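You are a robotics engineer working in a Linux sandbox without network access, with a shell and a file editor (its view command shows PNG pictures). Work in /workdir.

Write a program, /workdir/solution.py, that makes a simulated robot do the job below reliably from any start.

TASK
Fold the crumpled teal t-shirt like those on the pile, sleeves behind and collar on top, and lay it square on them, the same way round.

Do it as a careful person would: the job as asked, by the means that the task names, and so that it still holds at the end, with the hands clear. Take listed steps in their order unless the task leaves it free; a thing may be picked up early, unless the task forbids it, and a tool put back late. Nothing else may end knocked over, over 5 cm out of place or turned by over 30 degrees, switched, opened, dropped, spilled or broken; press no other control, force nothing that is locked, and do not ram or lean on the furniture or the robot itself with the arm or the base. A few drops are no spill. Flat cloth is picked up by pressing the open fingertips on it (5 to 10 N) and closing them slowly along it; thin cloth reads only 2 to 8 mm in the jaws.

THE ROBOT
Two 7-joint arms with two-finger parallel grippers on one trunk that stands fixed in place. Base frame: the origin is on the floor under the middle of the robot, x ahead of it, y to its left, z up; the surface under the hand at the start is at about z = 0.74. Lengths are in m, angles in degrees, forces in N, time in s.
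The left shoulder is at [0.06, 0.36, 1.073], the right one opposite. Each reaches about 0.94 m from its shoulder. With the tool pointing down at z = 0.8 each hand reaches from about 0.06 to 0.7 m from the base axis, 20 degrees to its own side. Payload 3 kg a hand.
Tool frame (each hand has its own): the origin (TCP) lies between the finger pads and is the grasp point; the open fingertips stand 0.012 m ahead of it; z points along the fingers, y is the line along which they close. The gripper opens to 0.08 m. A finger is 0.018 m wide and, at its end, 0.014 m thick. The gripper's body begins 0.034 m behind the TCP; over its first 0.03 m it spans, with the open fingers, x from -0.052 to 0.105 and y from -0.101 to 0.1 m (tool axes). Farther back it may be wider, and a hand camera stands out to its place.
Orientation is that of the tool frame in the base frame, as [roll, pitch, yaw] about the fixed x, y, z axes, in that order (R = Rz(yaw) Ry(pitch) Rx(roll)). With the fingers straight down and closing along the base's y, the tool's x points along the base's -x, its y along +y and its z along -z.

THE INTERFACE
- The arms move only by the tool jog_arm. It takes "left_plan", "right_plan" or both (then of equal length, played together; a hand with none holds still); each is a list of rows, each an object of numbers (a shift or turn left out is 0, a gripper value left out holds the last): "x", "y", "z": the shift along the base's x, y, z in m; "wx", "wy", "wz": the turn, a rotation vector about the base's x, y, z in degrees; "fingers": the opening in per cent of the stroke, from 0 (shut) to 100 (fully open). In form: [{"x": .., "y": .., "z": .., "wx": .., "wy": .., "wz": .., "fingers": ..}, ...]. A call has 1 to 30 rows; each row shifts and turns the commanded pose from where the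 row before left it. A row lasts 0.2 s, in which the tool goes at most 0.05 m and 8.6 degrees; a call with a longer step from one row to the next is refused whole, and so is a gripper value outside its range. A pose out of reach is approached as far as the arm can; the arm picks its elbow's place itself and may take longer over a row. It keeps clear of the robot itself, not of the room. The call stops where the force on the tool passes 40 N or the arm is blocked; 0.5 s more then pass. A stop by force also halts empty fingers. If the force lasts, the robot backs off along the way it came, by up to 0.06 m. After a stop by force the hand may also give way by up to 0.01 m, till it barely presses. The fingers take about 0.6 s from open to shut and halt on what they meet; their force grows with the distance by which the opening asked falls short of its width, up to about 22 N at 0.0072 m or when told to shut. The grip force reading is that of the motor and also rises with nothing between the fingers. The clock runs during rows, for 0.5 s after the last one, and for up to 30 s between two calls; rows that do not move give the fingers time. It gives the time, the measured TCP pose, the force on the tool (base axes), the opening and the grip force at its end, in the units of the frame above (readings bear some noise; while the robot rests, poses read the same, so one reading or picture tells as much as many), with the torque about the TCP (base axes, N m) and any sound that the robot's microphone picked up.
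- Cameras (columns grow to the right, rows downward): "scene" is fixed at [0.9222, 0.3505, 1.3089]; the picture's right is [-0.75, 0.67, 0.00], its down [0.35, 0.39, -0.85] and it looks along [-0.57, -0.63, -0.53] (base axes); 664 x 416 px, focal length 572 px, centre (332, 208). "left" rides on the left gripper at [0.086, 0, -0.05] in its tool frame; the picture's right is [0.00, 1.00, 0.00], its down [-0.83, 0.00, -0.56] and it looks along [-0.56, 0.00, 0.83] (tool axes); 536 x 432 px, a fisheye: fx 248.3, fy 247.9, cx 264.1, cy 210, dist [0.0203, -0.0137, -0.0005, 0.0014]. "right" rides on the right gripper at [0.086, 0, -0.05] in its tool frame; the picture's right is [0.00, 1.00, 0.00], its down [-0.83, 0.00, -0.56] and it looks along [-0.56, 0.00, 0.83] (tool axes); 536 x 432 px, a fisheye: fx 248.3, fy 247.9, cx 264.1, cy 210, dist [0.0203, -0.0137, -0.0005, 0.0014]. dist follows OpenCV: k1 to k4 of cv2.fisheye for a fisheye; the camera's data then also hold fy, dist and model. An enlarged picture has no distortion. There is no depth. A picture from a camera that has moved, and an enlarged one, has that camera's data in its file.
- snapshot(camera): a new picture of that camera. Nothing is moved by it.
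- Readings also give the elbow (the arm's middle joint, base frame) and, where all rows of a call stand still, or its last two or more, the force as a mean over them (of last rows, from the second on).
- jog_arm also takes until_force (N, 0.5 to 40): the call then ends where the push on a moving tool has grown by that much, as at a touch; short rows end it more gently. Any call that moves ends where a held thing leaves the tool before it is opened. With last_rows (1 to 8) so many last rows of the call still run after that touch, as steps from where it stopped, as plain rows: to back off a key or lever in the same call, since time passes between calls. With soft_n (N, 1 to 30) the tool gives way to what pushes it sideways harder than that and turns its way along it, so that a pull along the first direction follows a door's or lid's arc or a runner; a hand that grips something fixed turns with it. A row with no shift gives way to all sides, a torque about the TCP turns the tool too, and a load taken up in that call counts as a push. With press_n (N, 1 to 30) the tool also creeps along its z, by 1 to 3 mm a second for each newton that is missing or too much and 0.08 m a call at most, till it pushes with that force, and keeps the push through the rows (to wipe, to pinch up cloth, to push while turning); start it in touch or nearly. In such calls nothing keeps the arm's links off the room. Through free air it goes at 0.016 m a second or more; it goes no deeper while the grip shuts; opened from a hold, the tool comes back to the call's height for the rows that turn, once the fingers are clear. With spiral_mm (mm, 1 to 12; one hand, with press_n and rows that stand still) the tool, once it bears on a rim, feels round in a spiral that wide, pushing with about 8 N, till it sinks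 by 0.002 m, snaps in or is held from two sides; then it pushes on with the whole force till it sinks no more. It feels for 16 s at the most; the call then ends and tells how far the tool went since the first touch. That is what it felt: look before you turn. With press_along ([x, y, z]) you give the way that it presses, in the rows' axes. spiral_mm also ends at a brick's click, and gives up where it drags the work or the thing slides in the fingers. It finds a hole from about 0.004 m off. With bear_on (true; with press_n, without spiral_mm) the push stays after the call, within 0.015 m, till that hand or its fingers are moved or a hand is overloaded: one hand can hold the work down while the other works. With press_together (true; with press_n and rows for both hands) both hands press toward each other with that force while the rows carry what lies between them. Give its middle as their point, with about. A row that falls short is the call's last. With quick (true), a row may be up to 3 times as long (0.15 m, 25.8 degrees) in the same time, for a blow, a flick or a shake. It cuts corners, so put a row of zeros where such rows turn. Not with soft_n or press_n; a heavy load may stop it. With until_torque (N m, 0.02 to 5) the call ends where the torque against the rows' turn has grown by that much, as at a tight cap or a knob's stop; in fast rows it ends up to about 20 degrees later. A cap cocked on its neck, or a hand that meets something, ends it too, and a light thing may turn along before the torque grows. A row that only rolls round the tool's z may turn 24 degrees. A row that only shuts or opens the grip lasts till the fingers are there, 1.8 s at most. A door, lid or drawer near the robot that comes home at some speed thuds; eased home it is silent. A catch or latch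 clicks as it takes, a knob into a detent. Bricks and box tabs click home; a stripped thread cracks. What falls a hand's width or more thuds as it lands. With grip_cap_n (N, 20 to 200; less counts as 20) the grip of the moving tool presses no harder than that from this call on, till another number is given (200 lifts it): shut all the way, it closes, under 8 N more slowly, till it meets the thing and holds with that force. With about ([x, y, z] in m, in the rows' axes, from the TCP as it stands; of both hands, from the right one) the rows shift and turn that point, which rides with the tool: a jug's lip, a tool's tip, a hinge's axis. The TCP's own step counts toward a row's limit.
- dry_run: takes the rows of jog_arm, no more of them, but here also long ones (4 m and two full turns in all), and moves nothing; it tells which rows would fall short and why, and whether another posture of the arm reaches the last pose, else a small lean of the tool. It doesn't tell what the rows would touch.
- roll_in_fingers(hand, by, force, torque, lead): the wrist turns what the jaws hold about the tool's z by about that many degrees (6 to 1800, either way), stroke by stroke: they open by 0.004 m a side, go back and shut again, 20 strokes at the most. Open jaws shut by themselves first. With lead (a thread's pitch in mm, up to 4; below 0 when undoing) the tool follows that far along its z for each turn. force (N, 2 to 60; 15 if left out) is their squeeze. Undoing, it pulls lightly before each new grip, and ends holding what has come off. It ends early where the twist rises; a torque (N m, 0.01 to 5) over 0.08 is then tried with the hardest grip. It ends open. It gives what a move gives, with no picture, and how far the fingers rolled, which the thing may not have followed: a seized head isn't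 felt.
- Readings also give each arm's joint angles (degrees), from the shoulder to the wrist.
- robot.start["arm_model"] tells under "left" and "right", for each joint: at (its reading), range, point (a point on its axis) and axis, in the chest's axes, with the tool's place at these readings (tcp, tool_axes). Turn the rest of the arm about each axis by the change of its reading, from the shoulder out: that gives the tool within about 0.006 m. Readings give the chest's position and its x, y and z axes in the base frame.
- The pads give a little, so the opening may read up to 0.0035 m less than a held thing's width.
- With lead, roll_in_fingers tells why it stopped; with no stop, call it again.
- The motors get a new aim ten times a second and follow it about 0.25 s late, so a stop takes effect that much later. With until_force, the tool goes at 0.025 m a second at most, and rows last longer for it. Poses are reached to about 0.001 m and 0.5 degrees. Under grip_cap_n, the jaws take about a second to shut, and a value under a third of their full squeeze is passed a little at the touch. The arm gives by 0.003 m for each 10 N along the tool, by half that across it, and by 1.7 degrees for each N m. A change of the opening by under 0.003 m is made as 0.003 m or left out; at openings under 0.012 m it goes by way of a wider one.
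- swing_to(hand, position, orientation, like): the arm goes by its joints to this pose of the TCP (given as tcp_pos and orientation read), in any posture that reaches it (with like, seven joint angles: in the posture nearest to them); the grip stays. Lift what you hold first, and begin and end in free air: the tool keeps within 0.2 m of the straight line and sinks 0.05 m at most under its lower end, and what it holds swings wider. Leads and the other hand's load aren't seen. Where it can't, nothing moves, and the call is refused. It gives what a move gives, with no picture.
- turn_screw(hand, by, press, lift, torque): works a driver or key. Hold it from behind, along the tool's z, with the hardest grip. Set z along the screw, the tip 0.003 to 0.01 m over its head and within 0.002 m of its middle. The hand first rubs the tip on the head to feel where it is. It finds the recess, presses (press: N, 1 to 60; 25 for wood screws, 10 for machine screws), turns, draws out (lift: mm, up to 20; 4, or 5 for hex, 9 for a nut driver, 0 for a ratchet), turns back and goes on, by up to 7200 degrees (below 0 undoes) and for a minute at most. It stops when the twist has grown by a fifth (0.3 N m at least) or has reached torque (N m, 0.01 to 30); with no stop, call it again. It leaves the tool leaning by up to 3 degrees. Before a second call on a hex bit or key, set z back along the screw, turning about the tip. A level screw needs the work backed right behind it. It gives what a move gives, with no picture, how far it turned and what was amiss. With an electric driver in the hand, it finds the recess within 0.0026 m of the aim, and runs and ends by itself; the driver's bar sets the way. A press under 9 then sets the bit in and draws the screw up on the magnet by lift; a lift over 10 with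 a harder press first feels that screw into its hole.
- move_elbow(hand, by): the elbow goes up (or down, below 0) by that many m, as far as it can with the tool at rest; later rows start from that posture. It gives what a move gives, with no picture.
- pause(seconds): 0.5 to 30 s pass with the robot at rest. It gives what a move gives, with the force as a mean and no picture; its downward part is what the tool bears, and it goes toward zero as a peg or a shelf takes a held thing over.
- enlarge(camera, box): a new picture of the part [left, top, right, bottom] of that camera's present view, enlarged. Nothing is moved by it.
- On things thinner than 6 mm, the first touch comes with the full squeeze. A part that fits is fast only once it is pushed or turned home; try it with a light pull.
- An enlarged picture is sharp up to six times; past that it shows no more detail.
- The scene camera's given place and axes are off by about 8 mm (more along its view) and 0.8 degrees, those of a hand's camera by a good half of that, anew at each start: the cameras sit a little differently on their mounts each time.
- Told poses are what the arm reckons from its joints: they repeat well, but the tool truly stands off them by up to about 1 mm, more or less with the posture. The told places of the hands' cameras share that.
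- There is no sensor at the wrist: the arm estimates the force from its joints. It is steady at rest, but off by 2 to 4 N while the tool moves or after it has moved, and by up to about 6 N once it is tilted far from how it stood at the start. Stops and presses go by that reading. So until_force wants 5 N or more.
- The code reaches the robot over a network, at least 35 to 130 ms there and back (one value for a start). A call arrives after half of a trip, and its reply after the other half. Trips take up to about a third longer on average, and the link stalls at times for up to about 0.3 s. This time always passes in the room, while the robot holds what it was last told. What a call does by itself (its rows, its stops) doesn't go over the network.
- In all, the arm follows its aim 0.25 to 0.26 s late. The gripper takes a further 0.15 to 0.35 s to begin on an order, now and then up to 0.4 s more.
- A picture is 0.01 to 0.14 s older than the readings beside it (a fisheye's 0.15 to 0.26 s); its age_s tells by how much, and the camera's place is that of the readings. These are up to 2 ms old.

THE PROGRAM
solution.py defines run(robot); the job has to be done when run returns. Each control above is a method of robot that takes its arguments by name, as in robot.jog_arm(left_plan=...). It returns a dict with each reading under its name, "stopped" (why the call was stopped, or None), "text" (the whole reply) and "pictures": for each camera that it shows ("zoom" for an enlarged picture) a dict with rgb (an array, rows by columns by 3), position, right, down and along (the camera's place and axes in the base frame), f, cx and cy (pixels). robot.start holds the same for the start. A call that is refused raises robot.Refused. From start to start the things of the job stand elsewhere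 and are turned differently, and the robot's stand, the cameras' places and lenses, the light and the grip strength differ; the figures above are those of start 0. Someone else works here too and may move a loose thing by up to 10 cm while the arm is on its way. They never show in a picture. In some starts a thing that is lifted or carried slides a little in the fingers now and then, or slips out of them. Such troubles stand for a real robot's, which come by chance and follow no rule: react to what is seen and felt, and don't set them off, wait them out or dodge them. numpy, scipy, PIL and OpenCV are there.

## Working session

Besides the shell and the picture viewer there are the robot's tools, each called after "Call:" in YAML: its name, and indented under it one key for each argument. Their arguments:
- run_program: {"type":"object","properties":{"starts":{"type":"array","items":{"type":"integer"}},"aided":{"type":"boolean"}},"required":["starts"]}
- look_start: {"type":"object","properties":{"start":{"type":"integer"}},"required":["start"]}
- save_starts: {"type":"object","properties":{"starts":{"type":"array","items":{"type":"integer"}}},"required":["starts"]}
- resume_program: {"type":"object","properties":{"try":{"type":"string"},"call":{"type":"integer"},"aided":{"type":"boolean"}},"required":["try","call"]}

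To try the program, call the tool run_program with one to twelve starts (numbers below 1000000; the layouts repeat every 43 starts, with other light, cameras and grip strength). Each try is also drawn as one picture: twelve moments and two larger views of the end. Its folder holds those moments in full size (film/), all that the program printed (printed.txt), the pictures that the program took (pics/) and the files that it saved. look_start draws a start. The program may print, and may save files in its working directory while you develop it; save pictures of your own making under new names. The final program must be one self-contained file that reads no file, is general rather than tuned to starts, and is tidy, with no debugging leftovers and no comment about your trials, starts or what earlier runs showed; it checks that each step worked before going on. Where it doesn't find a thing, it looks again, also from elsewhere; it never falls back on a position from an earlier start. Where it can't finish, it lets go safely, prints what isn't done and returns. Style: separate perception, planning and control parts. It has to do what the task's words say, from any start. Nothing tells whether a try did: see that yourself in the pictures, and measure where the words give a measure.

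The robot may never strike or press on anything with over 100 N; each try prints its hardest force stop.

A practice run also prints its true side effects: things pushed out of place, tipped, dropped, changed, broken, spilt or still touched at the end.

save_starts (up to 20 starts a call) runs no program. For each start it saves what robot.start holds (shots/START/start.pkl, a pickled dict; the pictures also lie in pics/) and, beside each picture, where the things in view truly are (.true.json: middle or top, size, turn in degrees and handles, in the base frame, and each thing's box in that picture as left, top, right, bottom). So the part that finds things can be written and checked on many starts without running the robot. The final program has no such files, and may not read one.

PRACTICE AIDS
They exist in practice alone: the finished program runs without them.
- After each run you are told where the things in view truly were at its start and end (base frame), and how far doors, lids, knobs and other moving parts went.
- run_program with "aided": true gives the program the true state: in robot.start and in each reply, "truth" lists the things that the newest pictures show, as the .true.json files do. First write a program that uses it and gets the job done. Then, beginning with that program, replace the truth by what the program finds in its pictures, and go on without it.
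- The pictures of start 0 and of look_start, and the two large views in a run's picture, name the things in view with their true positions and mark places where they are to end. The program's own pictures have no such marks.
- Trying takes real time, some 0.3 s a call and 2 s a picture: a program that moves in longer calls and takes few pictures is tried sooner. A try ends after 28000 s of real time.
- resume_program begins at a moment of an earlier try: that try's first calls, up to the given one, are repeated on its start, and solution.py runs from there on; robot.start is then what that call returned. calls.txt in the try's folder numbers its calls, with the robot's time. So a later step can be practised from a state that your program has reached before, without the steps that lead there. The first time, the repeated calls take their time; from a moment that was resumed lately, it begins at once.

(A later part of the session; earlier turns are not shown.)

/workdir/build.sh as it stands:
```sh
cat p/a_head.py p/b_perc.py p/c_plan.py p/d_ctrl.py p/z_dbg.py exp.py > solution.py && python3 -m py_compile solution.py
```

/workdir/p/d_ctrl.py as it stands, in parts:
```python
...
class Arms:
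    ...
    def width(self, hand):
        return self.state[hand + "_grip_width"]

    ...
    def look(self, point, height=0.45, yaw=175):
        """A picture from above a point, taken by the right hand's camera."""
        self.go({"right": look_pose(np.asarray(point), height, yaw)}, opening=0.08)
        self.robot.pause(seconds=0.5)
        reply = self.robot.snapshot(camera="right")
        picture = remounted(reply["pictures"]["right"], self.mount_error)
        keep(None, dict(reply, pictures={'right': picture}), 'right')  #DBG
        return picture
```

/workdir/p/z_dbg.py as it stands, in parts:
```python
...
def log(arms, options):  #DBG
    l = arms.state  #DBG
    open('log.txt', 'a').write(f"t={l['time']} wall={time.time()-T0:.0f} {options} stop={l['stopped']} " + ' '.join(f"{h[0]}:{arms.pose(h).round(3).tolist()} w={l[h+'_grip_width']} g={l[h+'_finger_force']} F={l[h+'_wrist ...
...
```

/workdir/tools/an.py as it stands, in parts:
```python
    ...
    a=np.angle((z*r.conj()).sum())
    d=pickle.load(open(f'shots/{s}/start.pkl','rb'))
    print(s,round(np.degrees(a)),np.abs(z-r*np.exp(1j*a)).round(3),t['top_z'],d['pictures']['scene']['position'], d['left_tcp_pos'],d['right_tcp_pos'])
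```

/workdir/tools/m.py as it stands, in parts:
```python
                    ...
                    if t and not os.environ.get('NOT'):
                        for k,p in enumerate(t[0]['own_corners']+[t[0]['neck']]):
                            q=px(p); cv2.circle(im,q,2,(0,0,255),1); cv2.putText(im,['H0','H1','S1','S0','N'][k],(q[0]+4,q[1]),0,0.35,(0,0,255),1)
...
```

Call:
run_program:
  starts: [10]

```text
start 10: the program ran to its end; ended at 305 s after 98 calls; force stops 0; side effects: none; picture: runs/034_start10/film.png
truly, at the start (base frame, m): teal t-shirt middle [0.608, -0.297, 0.766], its own corners (two of the hem, then the upper outer ends) [[0.576, -0.407, 0.742], [0.528, -0.239, 0.747], [0.59, -0.259, 0.741], [0.612, -0.343, 0.741]], the middle of its top edge [0.608, -0.226, 0.751], 22% lying open; folded teal t-shirt middle [0.55, -0.597, 0.771], turned -89.0 degrees; folded teal t-shirt middle [0.56, -0.593, 0.75], turned -91.0 degrees
truly, at the end (base frame, m): teal t-shirt middle [0.608, -0.297, 0.766], its own corners (two of the hem, then the upper outer ends) [[0.576, -0.407, 0.742], [0.528, -0.239, 0.747], [0.59, -0.259, 0.741], [0.612, -0.343, 0.741]], the middle of its top edge [0.608, -0.226, 0.751], 22% lying open
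```

```bash
cd /workdir; cat runs/034*/notes.txt
```

```text
[0] right 0.37 0 plain [('elbow', [0.352, -0.2859, 1.2]), ('margin', np.float64(0.101), [0.352, -0.2859, 1.1999], [0.219, 0.1823, 1.296])]
[0] right 0.37 0 fwd [('elbow', [0.352, -0.286, 1.1999]), ('margin', np.float64(0.1), [0.3509, -0.2861, 1.201], [0.186, 0.1699, 1.307])]
[0] right 0.37 0 fwd0 [('elbow', [0.3509, -0.286, 1.2019]), ('margin', np.float64(0.099), [0.3511, -0.2858, 1.2011], [0.2601, 0.2121, 1.2842])]
[0] right 0.37 0 side [('elbow', [0.352, -0.2841, 1.198]), ('margin', np.float64(0.101), [0.352, -0.2839, 1.1989], [0.1482, 0.1549, 1.3109])]
[0] right 0.37 0 elbow [('elbow', [0.3511, -0.2848, 1.2]), [0.3821, -0.3709, 1.125], ('margin', np.float64(0.1), [0.3821, -0.3709, 1.125], [0.2192, 0.182, 1.2959])]
[0] right 0.485 0 plain [('elbow', [0.3831, -0.311, 1.079]), ('margin', np.float64(0.069), [0.3831, -0.311, 1.079], [0.2399, 0.1748, 1.273])]
[0] right 0.485 0 fwd [('elbow', [0.3821, -0.3059, 1.078]), ('margin', np.float64(0.093), [0.382, -0.3071, 1.079], [0.2059, 0.1519, 1.278])]
[0] right 0.485 0 fwd0 [('elbow', [0.3829, -0.312, 1.083]), ('margin', np.float64(0.1), [0.383, -0.3132, 1.084], [0.246, 0.1739, 1.267])]
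[0] right 0.485 0 side [('elbow', [0.3828, -0.314, 1.0849]), ('margin', np.float64(0.1), [0.3828, -0.314, 1.0849], [0.19, 0.1382, 1.2749])]
[0] right 0.485 0 elbow [('elbow', [0.3819, -0.3059, 1.085]), [0.383, -0.3179, 1.0469], ('margin', np.float64(0.074), [0.383, -0.3179, 1.0469], [0.2309, 0.164, 1.271])]
[0] left 0.37 0 plain [('elbow', [0.325, 0.216, 1.1981]), ('margin', np.float64(0.054), [0.324, 0.216, 1.1999], [0.323, -0.2841, 1.2521])]
[0] left 0.37 0 fwd [('elbow', [0.323, 0.211, 1.196]), ('margin', np.float64(0.025), [0.323, 0.212, 1.197], [0.3679, -0.3379, 1.178])]
[0] left 0.37 0 fwd0 [('elbow', [0.3219, 0.208, 1.1951]), ('margin', np.float64(0.005), [0.3222, 0.2089, 1.195], [0.3011, -0.3088, 1.288])]
[0] left 0.37 0 side [('elbow', [0.319, 0.202, 1.194]), ('margin', np.float64(0.1), [0.319, 0.2031, 1.1938], [0.3849, -0.356, 1.107])]
[0] left 0.37 0 elbow [('elbow', [0.319, 0.1999, 1.1898]), [0.2901, 0.132, 1.1108], "Trouble('the right arm fell short')"]
[0] left 0.485 0 plain [('elbow', [0.3371, 0.1879, 1.063]), "Trouble('the right arm fell short')"]
[0] left 0.485 0 fwd [('elbow', [0.361, 0.243, 1.1198]), ('margin', np.float64(0.016), [0.361, 0.244, 1.12], [0.3752, -0.3551, 1.1599])]
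[0] left 0.485 0 fwd0 [('elbow', [0.3609, 0.241, 1.1179]), ('margin', np.float64(0.023), [0.3609, 0.2418, 1.1172], [0.3311, -0.303, 1.2459])]
[0] left 0.485 0 side [('elbow', [0.3601, 0.239, 1.119]), ('margin', np.float64(0.05), [0.3602, 0.24, 1.1191], [0.3829, -0.393, 1.1059])]
[0] left 0.485 0 elbow [('elbow', [0.3589, 0.235, 1.117]), [0.3349, 0.186, 1.0428], "Trouble('the right arm fell short')"]
```

```bash
cd /workdir; COLS=6 HALF=0.33 python3 tools/m.py 26:10,13,27 300 @8 @9 @10; cp view/a.png view/b.png;  COLS=6 HALF=0.33 python3 tools/m.py 25:10,13,27,34 300 @8 @9 @10; python3 -c "
import cv2,numpy as np
cv2.imwrite('view/a.png',np.vstack([cv2.imread('view/b.png'),cv2.imread('view/a.png')]))"
```

```text
(no output)
```

View /workdir/view/a.png

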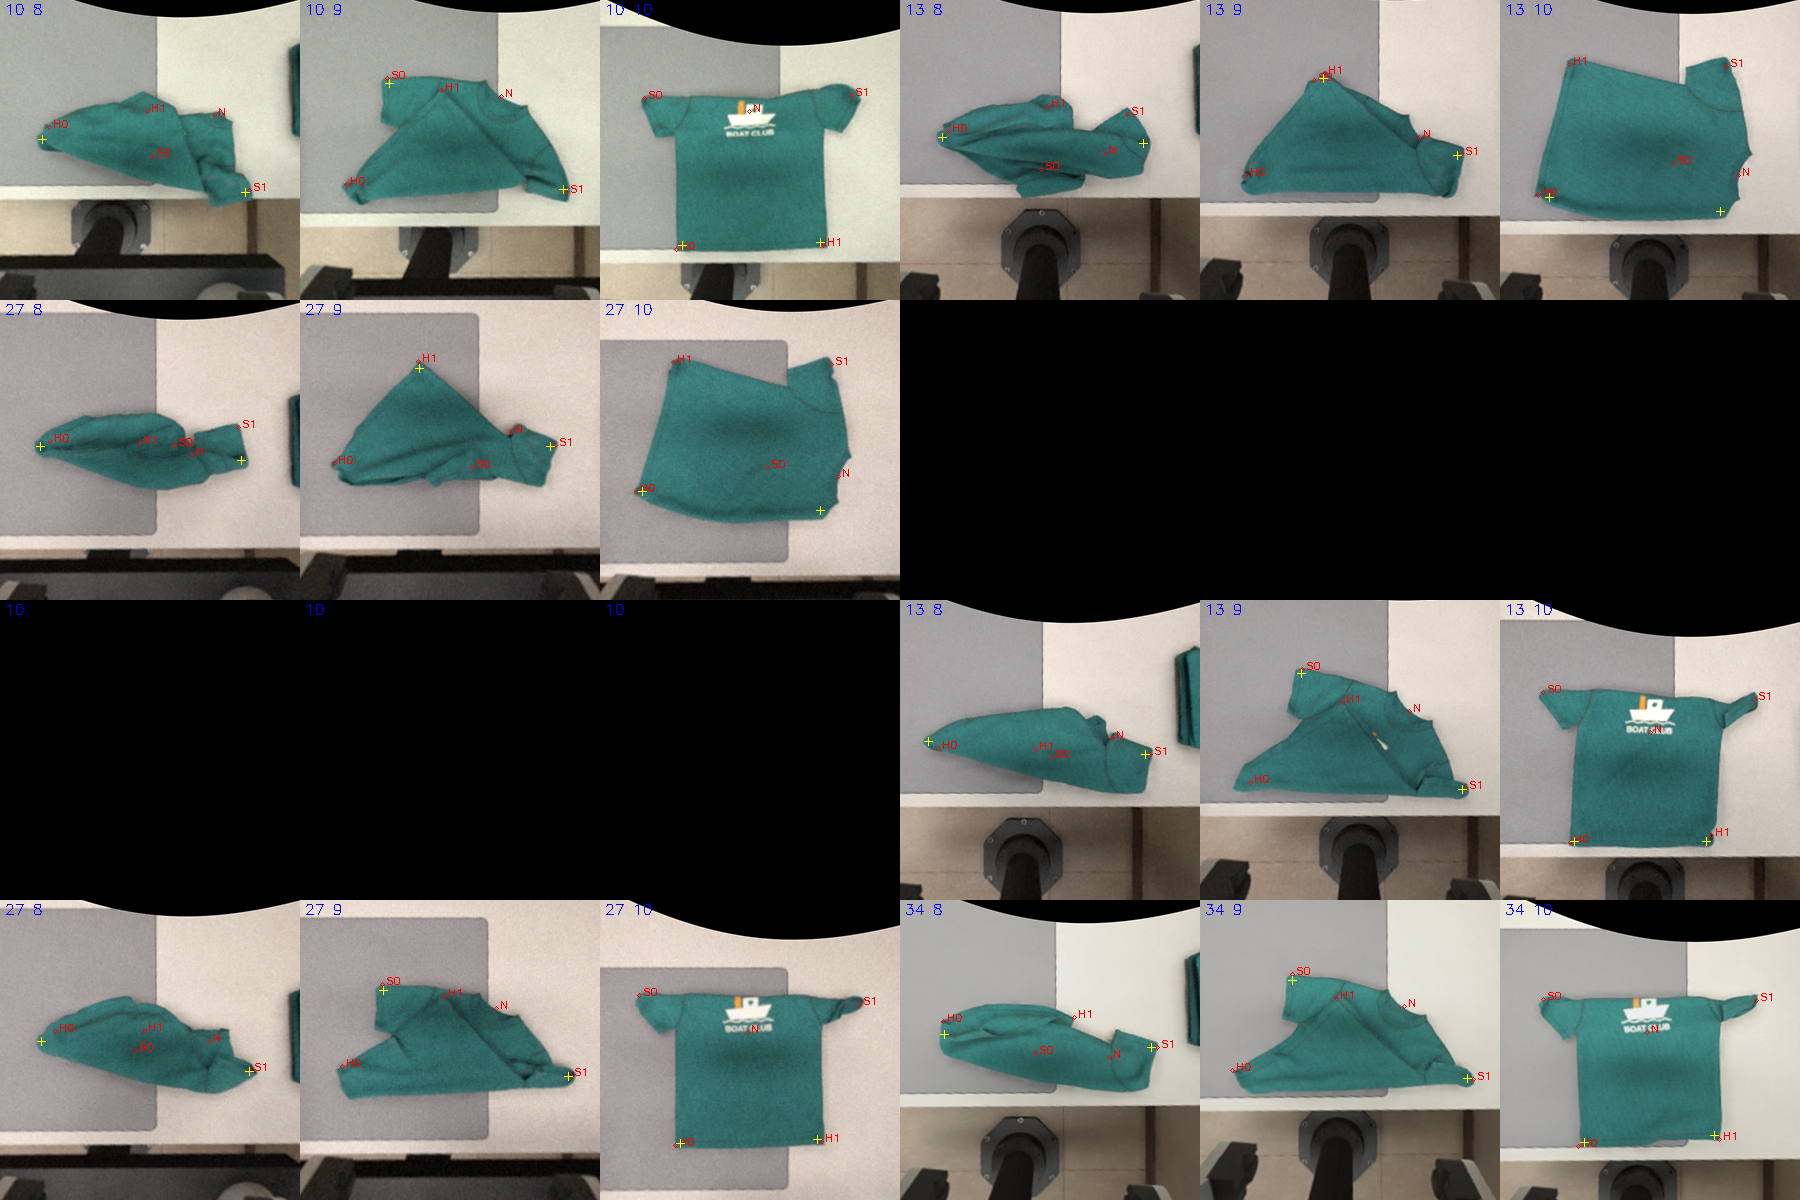

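```bash
cd /workdir; cp -r p p_old; cat > p/a_head.py <<'EOF'
"""Fold a crumpled t-shirt like those on the pile and lay it square on them.

The shirt is hung and laid down until it lies flat and face up, its sides and
then its lower half are folded under, and the packet is drawn onto the pile.
That takes both hands, so the pile is slid within their reach and back again.
"""
import pickle, time  #DBG

import cv2
import numpy as np
from scipy import ndimage, optimize
from scipy.spatial.transform import Rotation

HANDS = ("left", "right")
SIDE = {"left": 1, "right": -1}
OTHER = {"left": "right", "right": "left"}
TABLE_Z = 0.74
TOUCH_Z = TABLE_Z + 0.014  # the TCP's height when the fingertips rest on the table
SHIRT_LENGTH, SHIRT_WIDTH = 0.43, 0.305


class Trouble(Exception):
    """A step did not work out."""


def unit(v):
    v = np.asarray(v, float)
    return v / max(np.linalg.norm(v), 1e-9)


def distance(a, b):
    return np.linalg.norm(np.subtract(a, b), axis=-1)


def heading(v):
    return float(np.degrees(np.arctan2(v[1], v[0])))


def direction(degrees):
    return np.array([np.cos(np.radians(degrees)), np.sin(np.radians(degrees))])


def wrap(degrees):
    return (degrees + 180.0) % 360.0 - 180.0


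class Frame:
    """Axes on the table: v runs along a shirt towards its collar, u to the left of that."""

    def __init__(self, origin, yaw):
        self.origin, self.yaw = np.asarray(origin, float), yaw
        self.up, self.left = direction(yaw), direction(yaw + 90)

    def at(self, u, v):
        return self.origin + u * self.left + v * self.up

    def local(self, points):
        return (points - self.origin) @ np.array([self.left, self.up]).T

EOF
cat > p/b_perc.py <<'EOF'

# ---------------------------------------------------------------- perception

CELL = 0.002
ORIGIN = np.array([0.1, -0.9])
SHAPE = (500, 750)
GRID = ORIGIN + CELL * np.stack(np.indices(SHAPE), -1)


def project(picture, points):
    """Pixels at which a fisheye picture shows points of the base frame."""
    d = points - picture["position"]
    x, y, z = d @ picture["right"], d @ picture["down"], d @ picture["along"]
    r = np.hypot(x, y) + 1e-12
    t = np.arctan2(r, z)
    t = t * np.polyval([*picture["dist"][::-1], 1.0], t * t)
    return np.stack([picture["cx"] + picture["f"] * t * x / r,
                     picture["cy"] + picture["fy"] * t * y / r], -1)


def top_view(picture, z):
    """The picture redrawn on GRID, as if all that it shows lay at height z."""
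    uv = project(picture, np.dstack([GRID, np.full(SHAPE, z)])).astype(np.float32)
    return cv2.remap(picture["rgb"], uv[..., 0], uv[..., 1], cv2.INTER_LINEAR)


def remounted(picture, error):
    """The picture with its camera shifted (m) and turned (rad) in its own axes."""
    axes = np.array([picture["right"], picture["down"], picture["along"]])
    right, down, along = Rotation.from_rotvec(error[3:]).as_matrix().T @ axes
    return dict(picture, position=picture["position"] + error[:3] @ axes, right=right, down=down, along=along)


def calibrate(pictures, pixels, guess):
    """How the camera truly sits on its mount, the place of a point seen in all pictures, the worst misfit."""
    spread = np.array([0.004] * 3 + [0.008] * 3)

    def misfit(v):
        off = [project(remounted(p, v[:6]), v[6:]) - px for p, px in zip(pictures, pixels)]
        return np.concatenate([np.ravel(off) / 0.3, v[:6] / spread])

    fit = optimize.least_squares(misfit, [0] * 6 + [*guess], x_scale=0.01, loss="soft_l1", f_scale=2.0)
    return fit.x[:6], fit.x[6:], 0.3 * np.abs(fit.fun[:-6]).max()


def morph(mask, operation, radius):
    n = 2 * int(round(radius / CELL)) + 1
    disc = cv2.getStructuringElement(cv2.MORPH_ELLIPSE, (n, n))
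    return cv2.morphologyEx(mask.astype(np.uint8), operation, disc) > 0


def teal_mask(view):
    r, g, b = cv2.GaussianBlur(view.astype(np.float32), (0, 0), 0.7).transpose(2, 0, 1)
    return morph((g - r > 0.22 * g + 2) & (b - r > 0.15 * b) & (b < 1.35 * g), cv2.MORPH_OPEN, 0.002)


class Cloth:
    """The silhouette of a teal thing seen from above, and the light print on it."""

    def __init__(self, view, mask):
        self.mask = mask
        self.points = GRID[mask]
        self.middle = self.points.mean(0)
        self.area = len(self.points) * CELL ** 2
        contours, _ = cv2.findContours(mask.astype(np.uint8), cv2.RETR_EXTERNAL, cv2.CHAIN_APPROX_NONE)
        self.rim = ORIGIN + CELL * max(contours, key=len)[:, 0, ::-1]
        red, green = view[mask][:, 0].astype(float), view[mask][:, 1].astype(float)
        light = np.clip((red - np.median(red) - 0.25 * np.median(green)) / (0.8 * np.median(green)), 0, 1)
        light *= morph(mask, cv2.MORPH_ERODE, 0.008)[mask]
        self.printed = light.sum() * CELL ** 2 > 0.001
        self.print_middle = light @ self.points / max(light.sum(), 1e-9)

    def tip(self, point, radius=0.03):
        """The outward direction at a point of the rim, and how sharp the rim is there (0.5: a right angle)."""
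        near = self.points[distance(self.points, point) < radius]
        return unit(point - near.mean(0)), 1 - len(near) * CELL ** 2 / (0.5 * np.pi * radius ** 2)

    def tips(self):
        """The corners of the rim, sharpest first."""
        found = []
        for sharpness, index in sorted(((self.tip(p)[1], k) for k, p in enumerate(self.rim[::2])), reverse=True):
            point = self.rim[2 * index]
            if (sharpness > 0.15 or not found) and all(distance(point, q) > 0.05 for q in found):
                found.append(point)
        return found

    def farthest(self, towards):
        reach = self.rim @ unit(towards)
        lead = self.rim[reach > reach.max() - 0.003]
        lead = lead[distance(lead, self.rim[reach.argmax()]) < 0.02]
        return lead[distance(lead, lead.mean(0)).argmin()]

    def off_rim(self, a, b):
        """How far the line from a to b strays from the rim."""
        return max(distance(self.rim, p).min() for p in np.linspace(a, b, 15))

    def span(self, frame, u=None, v=None):
        """Where the cloth begins and ends along the line of a frame with the given u, or the given v."""
        local = frame.local(self.points)
        line = local[np.abs(local[:, 1] - v) < 0.004, 0] if u is None else local[np.abs(local[:, 0] - u) < 0.004, 1]
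        if not len(line):
            raise Trouble("the shirt does not lie where it should")
        return line.min(), line.max()

    def box(self):
        """The frame at the middle of the rectangle round it, and that rectangle's length and width."""
        middle, size, turn = cv2.minAreaRect((self.rim * 1000).astype(np.float32))
        if turn > 45:
            size, turn = size[::-1], turn - 90
        return Frame(np.array(middle) / 1000, turn), np.array(size) / 1000 + CELL


def find_cloths(picture, z, hidden=None):
    """The teal things in a picture, largest first; hidden masks a part of GRID."""
    view = top_view(picture, z)
    mask = ndimage.binary_fill_holes(teal_mask(view))
    if hidden is not None:
        mask = morph(mask & ~hidden, cv2.MORPH_OPEN, 0.004)
    labels, _ = ndimage.label(mask)
    areas = np.bincount(labels.ravel()) * CELL ** 2
    return [Cloth(view, labels == k) for k in np.argsort(-areas) if k and areas[k] > 0.008]


def footprint(picture, z, frame, size, top):
    """The part of a top view at height z that a block on the table covers."""
    corners = np.array([frame.at(u, v) for u in (-size[1] / 2, size[1] / 2) for v in (-size[0] / 2, size[0] / 2)])
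    eye = picture["position"]
    seen = [eye[:2] + (corners - eye[:2]) * (eye[2] - z) / (eye[2] - height) for height in (TABLE_Z, top)]
    mask = np.zeros(SHAPE, np.uint8)
    hull = cv2.convexHull(np.round((np.vstack(seen) - ORIGIN)[:, ::-1] / CELL).astype(np.int32))
    return cv2.fillConvexPoly(mask, hull, 1) > 0


def find_folded(picture, z, near, within, hidden=None):
    """The folded, printed shirt that lies nearest to a point, or None."""
    def is_folded(cloth):
        size = cloth.box()[1]
        return cloth.printed and cloth.area > 0.8 * size.prod() and 0.14 < size.min() and size.max() < 0.3

    found = [c for c in find_cloths(picture, z, hidden) if is_folded(c) and distance(c.middle, near) < within]
    return min(found, key=lambda c: distance(c.middle, near), default=None)


def front_edge(picture, behind):
    """The x of the table's front edge: the first step of colour from a point on it towards the robot."""
    view = top_view(picture, TABLE_Z)
    band = np.abs(GRID[0, :, 1] - behind[1]) < 0.1
    covered = morph(teal_mask(view), cv2.MORPH_DILATE, 0.012)
    shade = np.log(np.where(covered[..., None], np.nan, view + 10.0))[:, band]
    steps = np.abs(np.median(np.nan_to_num(shade[5:] - shade[:-5]), axis=1)).sum(1)
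    xs = GRID[:-5, 0, 0] + 2.5 * CELL
    first = np.flatnonzero((steps > 0.18) & (xs < behind[0]))
    if not len(first):
        return None
    rows = np.arange(max(first[-1] - 5, 0), first[-1] + 1)
    return float(xs[rows[steps[rows].argmax()]])


def find_hem(cloth):
    """The hem's two corners (the left one first, looking towards the collar), or None."""
    best, best_misfit = None, 0.022
    tips = cloth.tips()
    for a in tips:
        for b in tips:
            if abs(distance(a, b) - SHIRT_WIDTH) < 0.045:
                frame = Frame((a + b) / 2, heading(a - b) - 90)
                misfit = max(cloth.off_rim(a, b), *(cloth.off_rim(p, p + 0.12 * frame.up) for p in (a, b)))
                if misfit < best_misfit and frame.local(cloth.middle)[1] > 0.12:
                    best, best_misfit = (a, b), misfit
    return best


def flat_frame(cloth, hem):
    """The frame at the hem's middle if the shirt lies flat and face up with its sleeves out, else None."""
    middle = (hem[0] + hem[1]) / 2
    rough = Frame(middle, heading(cloth.print_middle - middle))
    middle = rough.at(np.mean([cloth.span(rough, v=v) for v in (0.03, 0.06, 0.09)]), 0)
    u, v = rough.local(cloth.rim).T
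    halves = [(s * u > 0.02) & (s * u < 0.09) for s in (1, -1)]
    collar = [cloth.rim[np.argmax(v + half)] for half in halves]
    frame = Frame(middle, heading(sum(collar) / 2 - middle))
    u, v = frame.local(cloth.rim).T
    widths = [np.ptp(cloth.span(frame, v=level)) for level in (0.04, 0.1, 0.16, 0.22)]
    checks = (all(abs(frame.local(tip)[1] - SHIRT_LENGTH) < 0.025 for tip in collar),
              abs(distance(*collar) - 0.11) < 0.03,
              abs(frame.local(cloth.print_middle)[0]) < 0.014,
              np.abs(np.subtract(widths, SHIRT_WIDTH)).max() < 0.025,
              min(u[v > 0.25].max(), -u[v > 0.25].min()) > SHIRT_WIDTH / 2 + 0.008)
    note('  flat', checks, np.array([frame.local(t) for t in collar]), frame.local(cloth.print_middle), np.array(widths), u.max(), u.min(), frame.origin, frame.yaw)  #DBG
    return frame if all(checks) else None

EOF
cat > tools/pt.py <<'EOF'
import sys,pickle,glob,numpy as np
src=open('p/a_head.py').read()+open('p/b_perc.py').read()
exec(src)
def note(*a): print(' '.join(str(np.round(x, 3).tolist() if isinstance(x, (np.ndarray, float)) else x) for x in a).replace('np.True_','1').replace('np.False_','0'))
if sys.argv[1]=='edge':
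    import json
    out=[]
    for s in list(range(45)):
        st=pickle.load(open(f'shots/{s}/start.pkl','rb')); pic=st['pictures']['right']
        tr=[t for f in glob.glob(f'shots/{s}/pics/*.true.json') for t in json.load(open(f)) if 'folded' in t['name']]
        if not tr: continue
        p=np.array(max(tr,key=lambda t:t['centre'][2])['centre'][:2])
        e=front_edge(pic,p+[-0.1,0.05]); out.append((s,None if e is None else round(e-p[0]+0.24,3)))
    print(out)
    for r in sorted(glob.glob('runs/02[56]_*')):
        pic=pickle.load(open(r+'/2.pkl','rb')); p=np.array(max([t for t in pic['truth'] if 'folded' in t['name']],key=lambda t:t['centre'][2])['centre'][:2])
        e=front_edge(pic,p+[-0.1,0.05]); print(r[5:],e and round(e-p[0]+0.24,3),end='; ')
else:
    for f in sys.argv[1:]:
        pic=pickle.load(open(f,'rb')); c=find_cloths(pic,0.745)[0]
        h=find_hem(c); t=[t for t in pic['truth'] if t['name']=='teal t-shirt'][0]
        err=None if h is None else [round(float(min(distance(p,q[:2]) for q in t['own_corners'][:2])),3) for p in h]
        print(f[5:],'area',round(c.area,3),'print',c.printed,'hem',err)
        if h is not None and c.printed: flat_frame(c,h)
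EOF
python3 tools/pt.py edge; echo; python3 tools/pt.py runs/02[456]_*/{9,10,11}.pkl 2>&1 | cut -c1-220
```

```text
025_start13/9.pkl area 0.088 print False hem None
025_start2/9.pkl area 0.088 print False hem None
025_start27/9.pkl area 0.084 print False hem None
025_start34/9.pkl area 0.084 print False hem None
026_start10/9.pkl area 0.093 print False hem None
026_start13/9.pkl area 0.083 print False hem None
026_start2/9.pkl area 0.09 print False hem None
026_start20/9.pkl area 0.086 print False hem None
026_start27/9.pkl area 0.076 print False hem None
025_start13/10.pkl area 0.109 print True hem [0.004, 0.019]
  flat (False, 0, 1, 1, 1) [[0.085, 0.334], [-0.085, 0.333]] [0.003, 0.252] [0.308, 0.316, 0.316, 0.316] 0.252 -0.226 [0.492, 0.01] -5.027
025_start2/10.pkl area 0.109 print True hem [0.001, 0.003]
  flat (False, 1, 0, 1, 1) [[0.058, 0.332], [-0.058, 0.318]] [-0.019, 0.251] [0.324, 0.322, 0.316, 0.316] 0.22 -0.258 [0.348, 0.003] 0.152
025_start27/10.pkl area 0.109 print False hem [0.006, 0.005]
025_start34/10.pkl area 0.104 print True hem [0.007, 0.004]
  flat (False, 0, 1, 1, 1) [[0.081, 0.323], [-0.081, 0.318]] [-0.005, 0.252] [0.309, 0.309, 0.309, 0.311] 0.228 -0.249 [0.506, -0.081] 3.269
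026_start10/10.pkl area 0.118 print False hem [0.003, 0.005]
026_start13/10.pkl area 0.137 print False hem [0.008, 0.008]
026_start2/10.pkl area 0.113 print True hem [0.001, 0.004]
  flat (False, 0, 1, 1, 1) [[0.078, 0.338], [-0.078, 0.319]] [-0.009, 0.253] [0.327, 0.325, 0.325, 0.327] 0.221 -0.238 [0.344, -0.003] 2.692
026_start20/10.pkl area 0.107 print False hem [0.007, 0.004]
026_start27/10.pkl area 0.134 print False hem [0.003, 0.005]
025_start2/11.pkl area 0.133 print True hem [0.006, 0.002]
  flat (False, 1, 1, 1, 1) [[0.042, 0.403], [-0.042, 0.41]] [0.011, 0.275] [0.317, 0.315, 0.313, 0.311] 0.209 -0.193 [0.327, 0.004] -4.289
025_start27/11.pkl area 0.133 print True hem [0.001, 0.004]
  flat (False, 0, 1, 1, 1) [[0.039, 0.405], [-0.039, 0.418]] [0.012, 0.28] [0.317, 0.319, 0.315, 0.315] 0.2 -0.186 [0.328, 0.001] -3.655
025_start34/11.pkl area 0.136 print True hem [0.006, 0.019]
  flat (True, 1, 1, 1, 1) [[0.051, 0.42], [-0.051, 0.426]] [0.006, 0.274] [0.314, 0.314, 0.312, 0.312] 0.191 -0.203 [0.488, -0.004] -0.098
026_start10/11.pkl area 0.145 print True hem [0.014, 0.009]
  flat (True, 1, 1, 1, 1) [[0.052, 0.44], [-0.052, 0.442]] [0.003, 0.293] [0.324, 0.324, 0.322, 0.326] 0.202 -0.201 [0.433, -0.003] 0.923
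026_start13/11.pkl area 0.134 print False hem [0.002, 0.004]
026_start2/11.pkl area 0.144 print True hem [0.003, 0.007]
  flat (True, 1, 1, 1, 1) [[0.053, 0.437], [-0.053, 0.44]] [0.006, 0.291] [0.32, 0.32, 0.32, 0.322] 0.203 -0.207 [0.428, -0.008] -1.667
026_start20/11.pkl area 0.138 print True hem [0.004, 0.01]
  flat (True, 1, 1, 1, 1) [[0.051, 0.434], [-0.051, 0.433]] [0.008, 0.281] [0.31, 0.314, 0.316, 0.316] 0.194 -0.19 [0.442, -0.008] -0.675
026_start27/11.pkl area 0.129 print False hem [0.007, 0.001]Traceback (most recent call last):
  File "/workdir/tools/pt.py", line 10, in <module>
    tr=[t for f in glob.glob(f'shots/{s}/pics/*.true.json') for t in json.load(open(f)) if 'folded' in t['name']]
                                                                                                       ~^^^^^^^^
TypeError: string indices must be integers, not 'str'
```

```bash
cd /workdir; head -c 400 shots/3/pics/*right*.true.json; echo; sed -i "s/for t in json.load(open(f)) if/for t in json.load(open(f))['things'] if/" tools/pt.py; python3 tools/pt.py edge; echo; python3 - <<'EOF'
import sys,pickle,glob,numpy as np
exec(open('p/a_head.py').read()+open('p/b_perc.py').read().replace("self.printed =","self.pa = light.sum() * CELL ** 2; self.printed ="))
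for n in (2,9,10,11):
    print(n,[(f.split('start')[1].split('/')[0],[round(c.pa*1e4,1) for c in find_cloths(pickle.load(open(f,'rb')),0.75)]) for f in sorted(glob.glob(f'runs/02[56]_*/{n}.pkl'))].__repr__().replace('np.float64',''))
EOF
```

```text
{"time_s": 0.0, "things": [{"name": "teal t-shirt", "centre": [0.516, -0.213, 0.766], "corners": [[0.448, -0.139, 0.756], [0.427, -0.317, 0.757], [0.57, -0.26, 0.76], [0.592, -0.124, 0.777]], "top_z": 0.827, "own_corners": [[0.428, -0.287, 0.742], [0.481, -0.121, 0.747], [0.522, -0.171, 0.741], [0.494, -0.254, 0.741]], "lies_open": 0.22, "neck": [0.556, -0.154, 0.751], "box": [344, 81, 445, 199]},
[(0, np.float64(0.117)), (1, np.float64(0.041)), (2, np.float64(0.099)), (3, np.float64(0.111)), (4, np.float64(0.121)), (5, np.float64(0.119)), (6, np.float64(0.113)), (7, np.float64(0.115)), (8, np.float64(0.111)), (9, np.float64(0.115)), (10, np.float64(0.111)), (11, np.float64(0.027)), (12, np.float64(0.031)), (13, np.float64(0.121)), (14, np.float64(0.121)), (15, np.float64(0.107)), (16, np.float64(0.113)), (17, np.float64(0.115)), (18, np.float64(0.117)), (19, np.float64(0.115)), (20, np.float64(0.123)), (21, np.float64(0.001)), (22, None), (23, np.float64(0.123)), (24, np.float64(0.107)), (25, np.float64(0.111)), (26, np.float64(0.121)), (27, np.float64(0.021)), (28, np.float64(0.113)), (29, np.float64(0.113)), (30, np.float64(0.115)), (31, np.float64(0.003)), (32, np.float64(0.113)), (33, np.float64(0.119)), (34, np.float64(0.001)), (35, np.float64(0.097)), (36, np.float64(0.085)), (37, np.float64(0.007)), (38, np.float64(0.013)), (39, np.float64(0.115)), (40, np.float64(0.005)), (41, np.float64(0.121)), (42, np.float64(0.039)), (43, np.float64(0.117)), (44, np.float64(0.117))]
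025_start10 0.007; 025_start13 0.005; 025_start2 0.005; 025_start20 0.001; 025_start27 0.001; 025_start34 0.011; 026_start10 0.007; 026_start13 0.005; 026_start2 0.005; 026_start20 0.001; 026_start27 0.001; 
2 [('10', [(48.9), (0.5)]), ('13', [(51.1), (0.8)]), ('2', [(48.3), (0.6)]), ('20', [(50.6), (1.0)]), ('27', [(51.0), (0.7)]), ('34', [(42.2), (0.3)]), ('10', [(49.1), (0.5)]), ('13', [(51.7), (1.0)]), ('2', [(48.3), (0.6)]), ('20', [(50.2), (1.0)]), ('27', [(50.8), (0.6)])]
9 [('13', [(2.0), (52.3)]), ('2', [(0.0), (51.9)]), ('27', [(0.0), (55.1)]), ('34', [(0.0), (47.9)]), ('10', [(0.0), (53.0)]), ('13', [(0.0), (53.1)]), ('2', [(0.0), (52.1)]), ('20', [(0.0), (50.2)]), ('27', [(0.0), (54.0)])]
10 [('13', [(11.1), (53.8)]), ('2', [(10.8), (51.7)]), ('27', [(0.0), (54.9)]), ('34', [(10.8), (48.4)]), ('10', [(7.6), (52.1)]), ('13', [(0.0), (53.5)]), ('2', [(11.3), (52.5)]), ('20', [(4.7), (50.2)]), ('27', [(0.0), (54.8)])]
11 [('2', [(43.5), (52.4)]), ('27', [(51.8), (53.3)]), ('34', [(48.6), (46.4)]), ('10', [(43.3), (50.4)]), ('13', [(0.0), (53.6)]), ('2', [(40.5), (50.4)]), ('20', [(43.3), (49.3)]), ('27', [(0.0), (53.1)])]
```

```bash
cd /workdir; sed -i 's/\[-0.1,0.05\]/[-0.155,0.05]/g' tools/pt.py; python3 tools/pt.py edge | sed 's/np.float64//g'
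```

```text
[(0, (-0.001)), (1, (0.041)), (2, None), (3, (0.001)), (4, (0.005)), (5, (0.001)), (6, (-0.001)), (7, (0.001)), (8, (0.001)), (9, (-0.001)), (10, (-0.001)), (11, (0.027)), (12, (0.031)), (13, (0.007)), (14, (0.005)), (15, (0.083)), (16, (-0.001)), (17, (0.005)), (18, (0.001)), (19, (0.003)), (20, (0.011)), (21, (0.001)), (22, None), (23, (0.007)), (24, (-0.001)), (25, (-0.003)), (26, (0.009)), (27, (0.021)), (28, (-0.001)), (29, (0.003)), (30, (0.009)), (31, (0.003)), (32, (0.005)), (33, (0.005)), (34, (0.001)), (35, None), (36, (0.083)), (37, (0.007)), (38, (0.013)), (39, (-0.001)), (40, (0.005)), (41, (0.015)), (42, (0.039)), (43, (0.003)), (44, (0.009))]
025_start10 0.007; 025_start13 0.005; 025_start2 0.005; 025_start20 0.001; 025_start27 0.001; 025_start34 0.011; 026_start10 0.007; 026_start13 0.005; 026_start2 0.005; 026_start20 0.001; 026_start27 0.001; 
```

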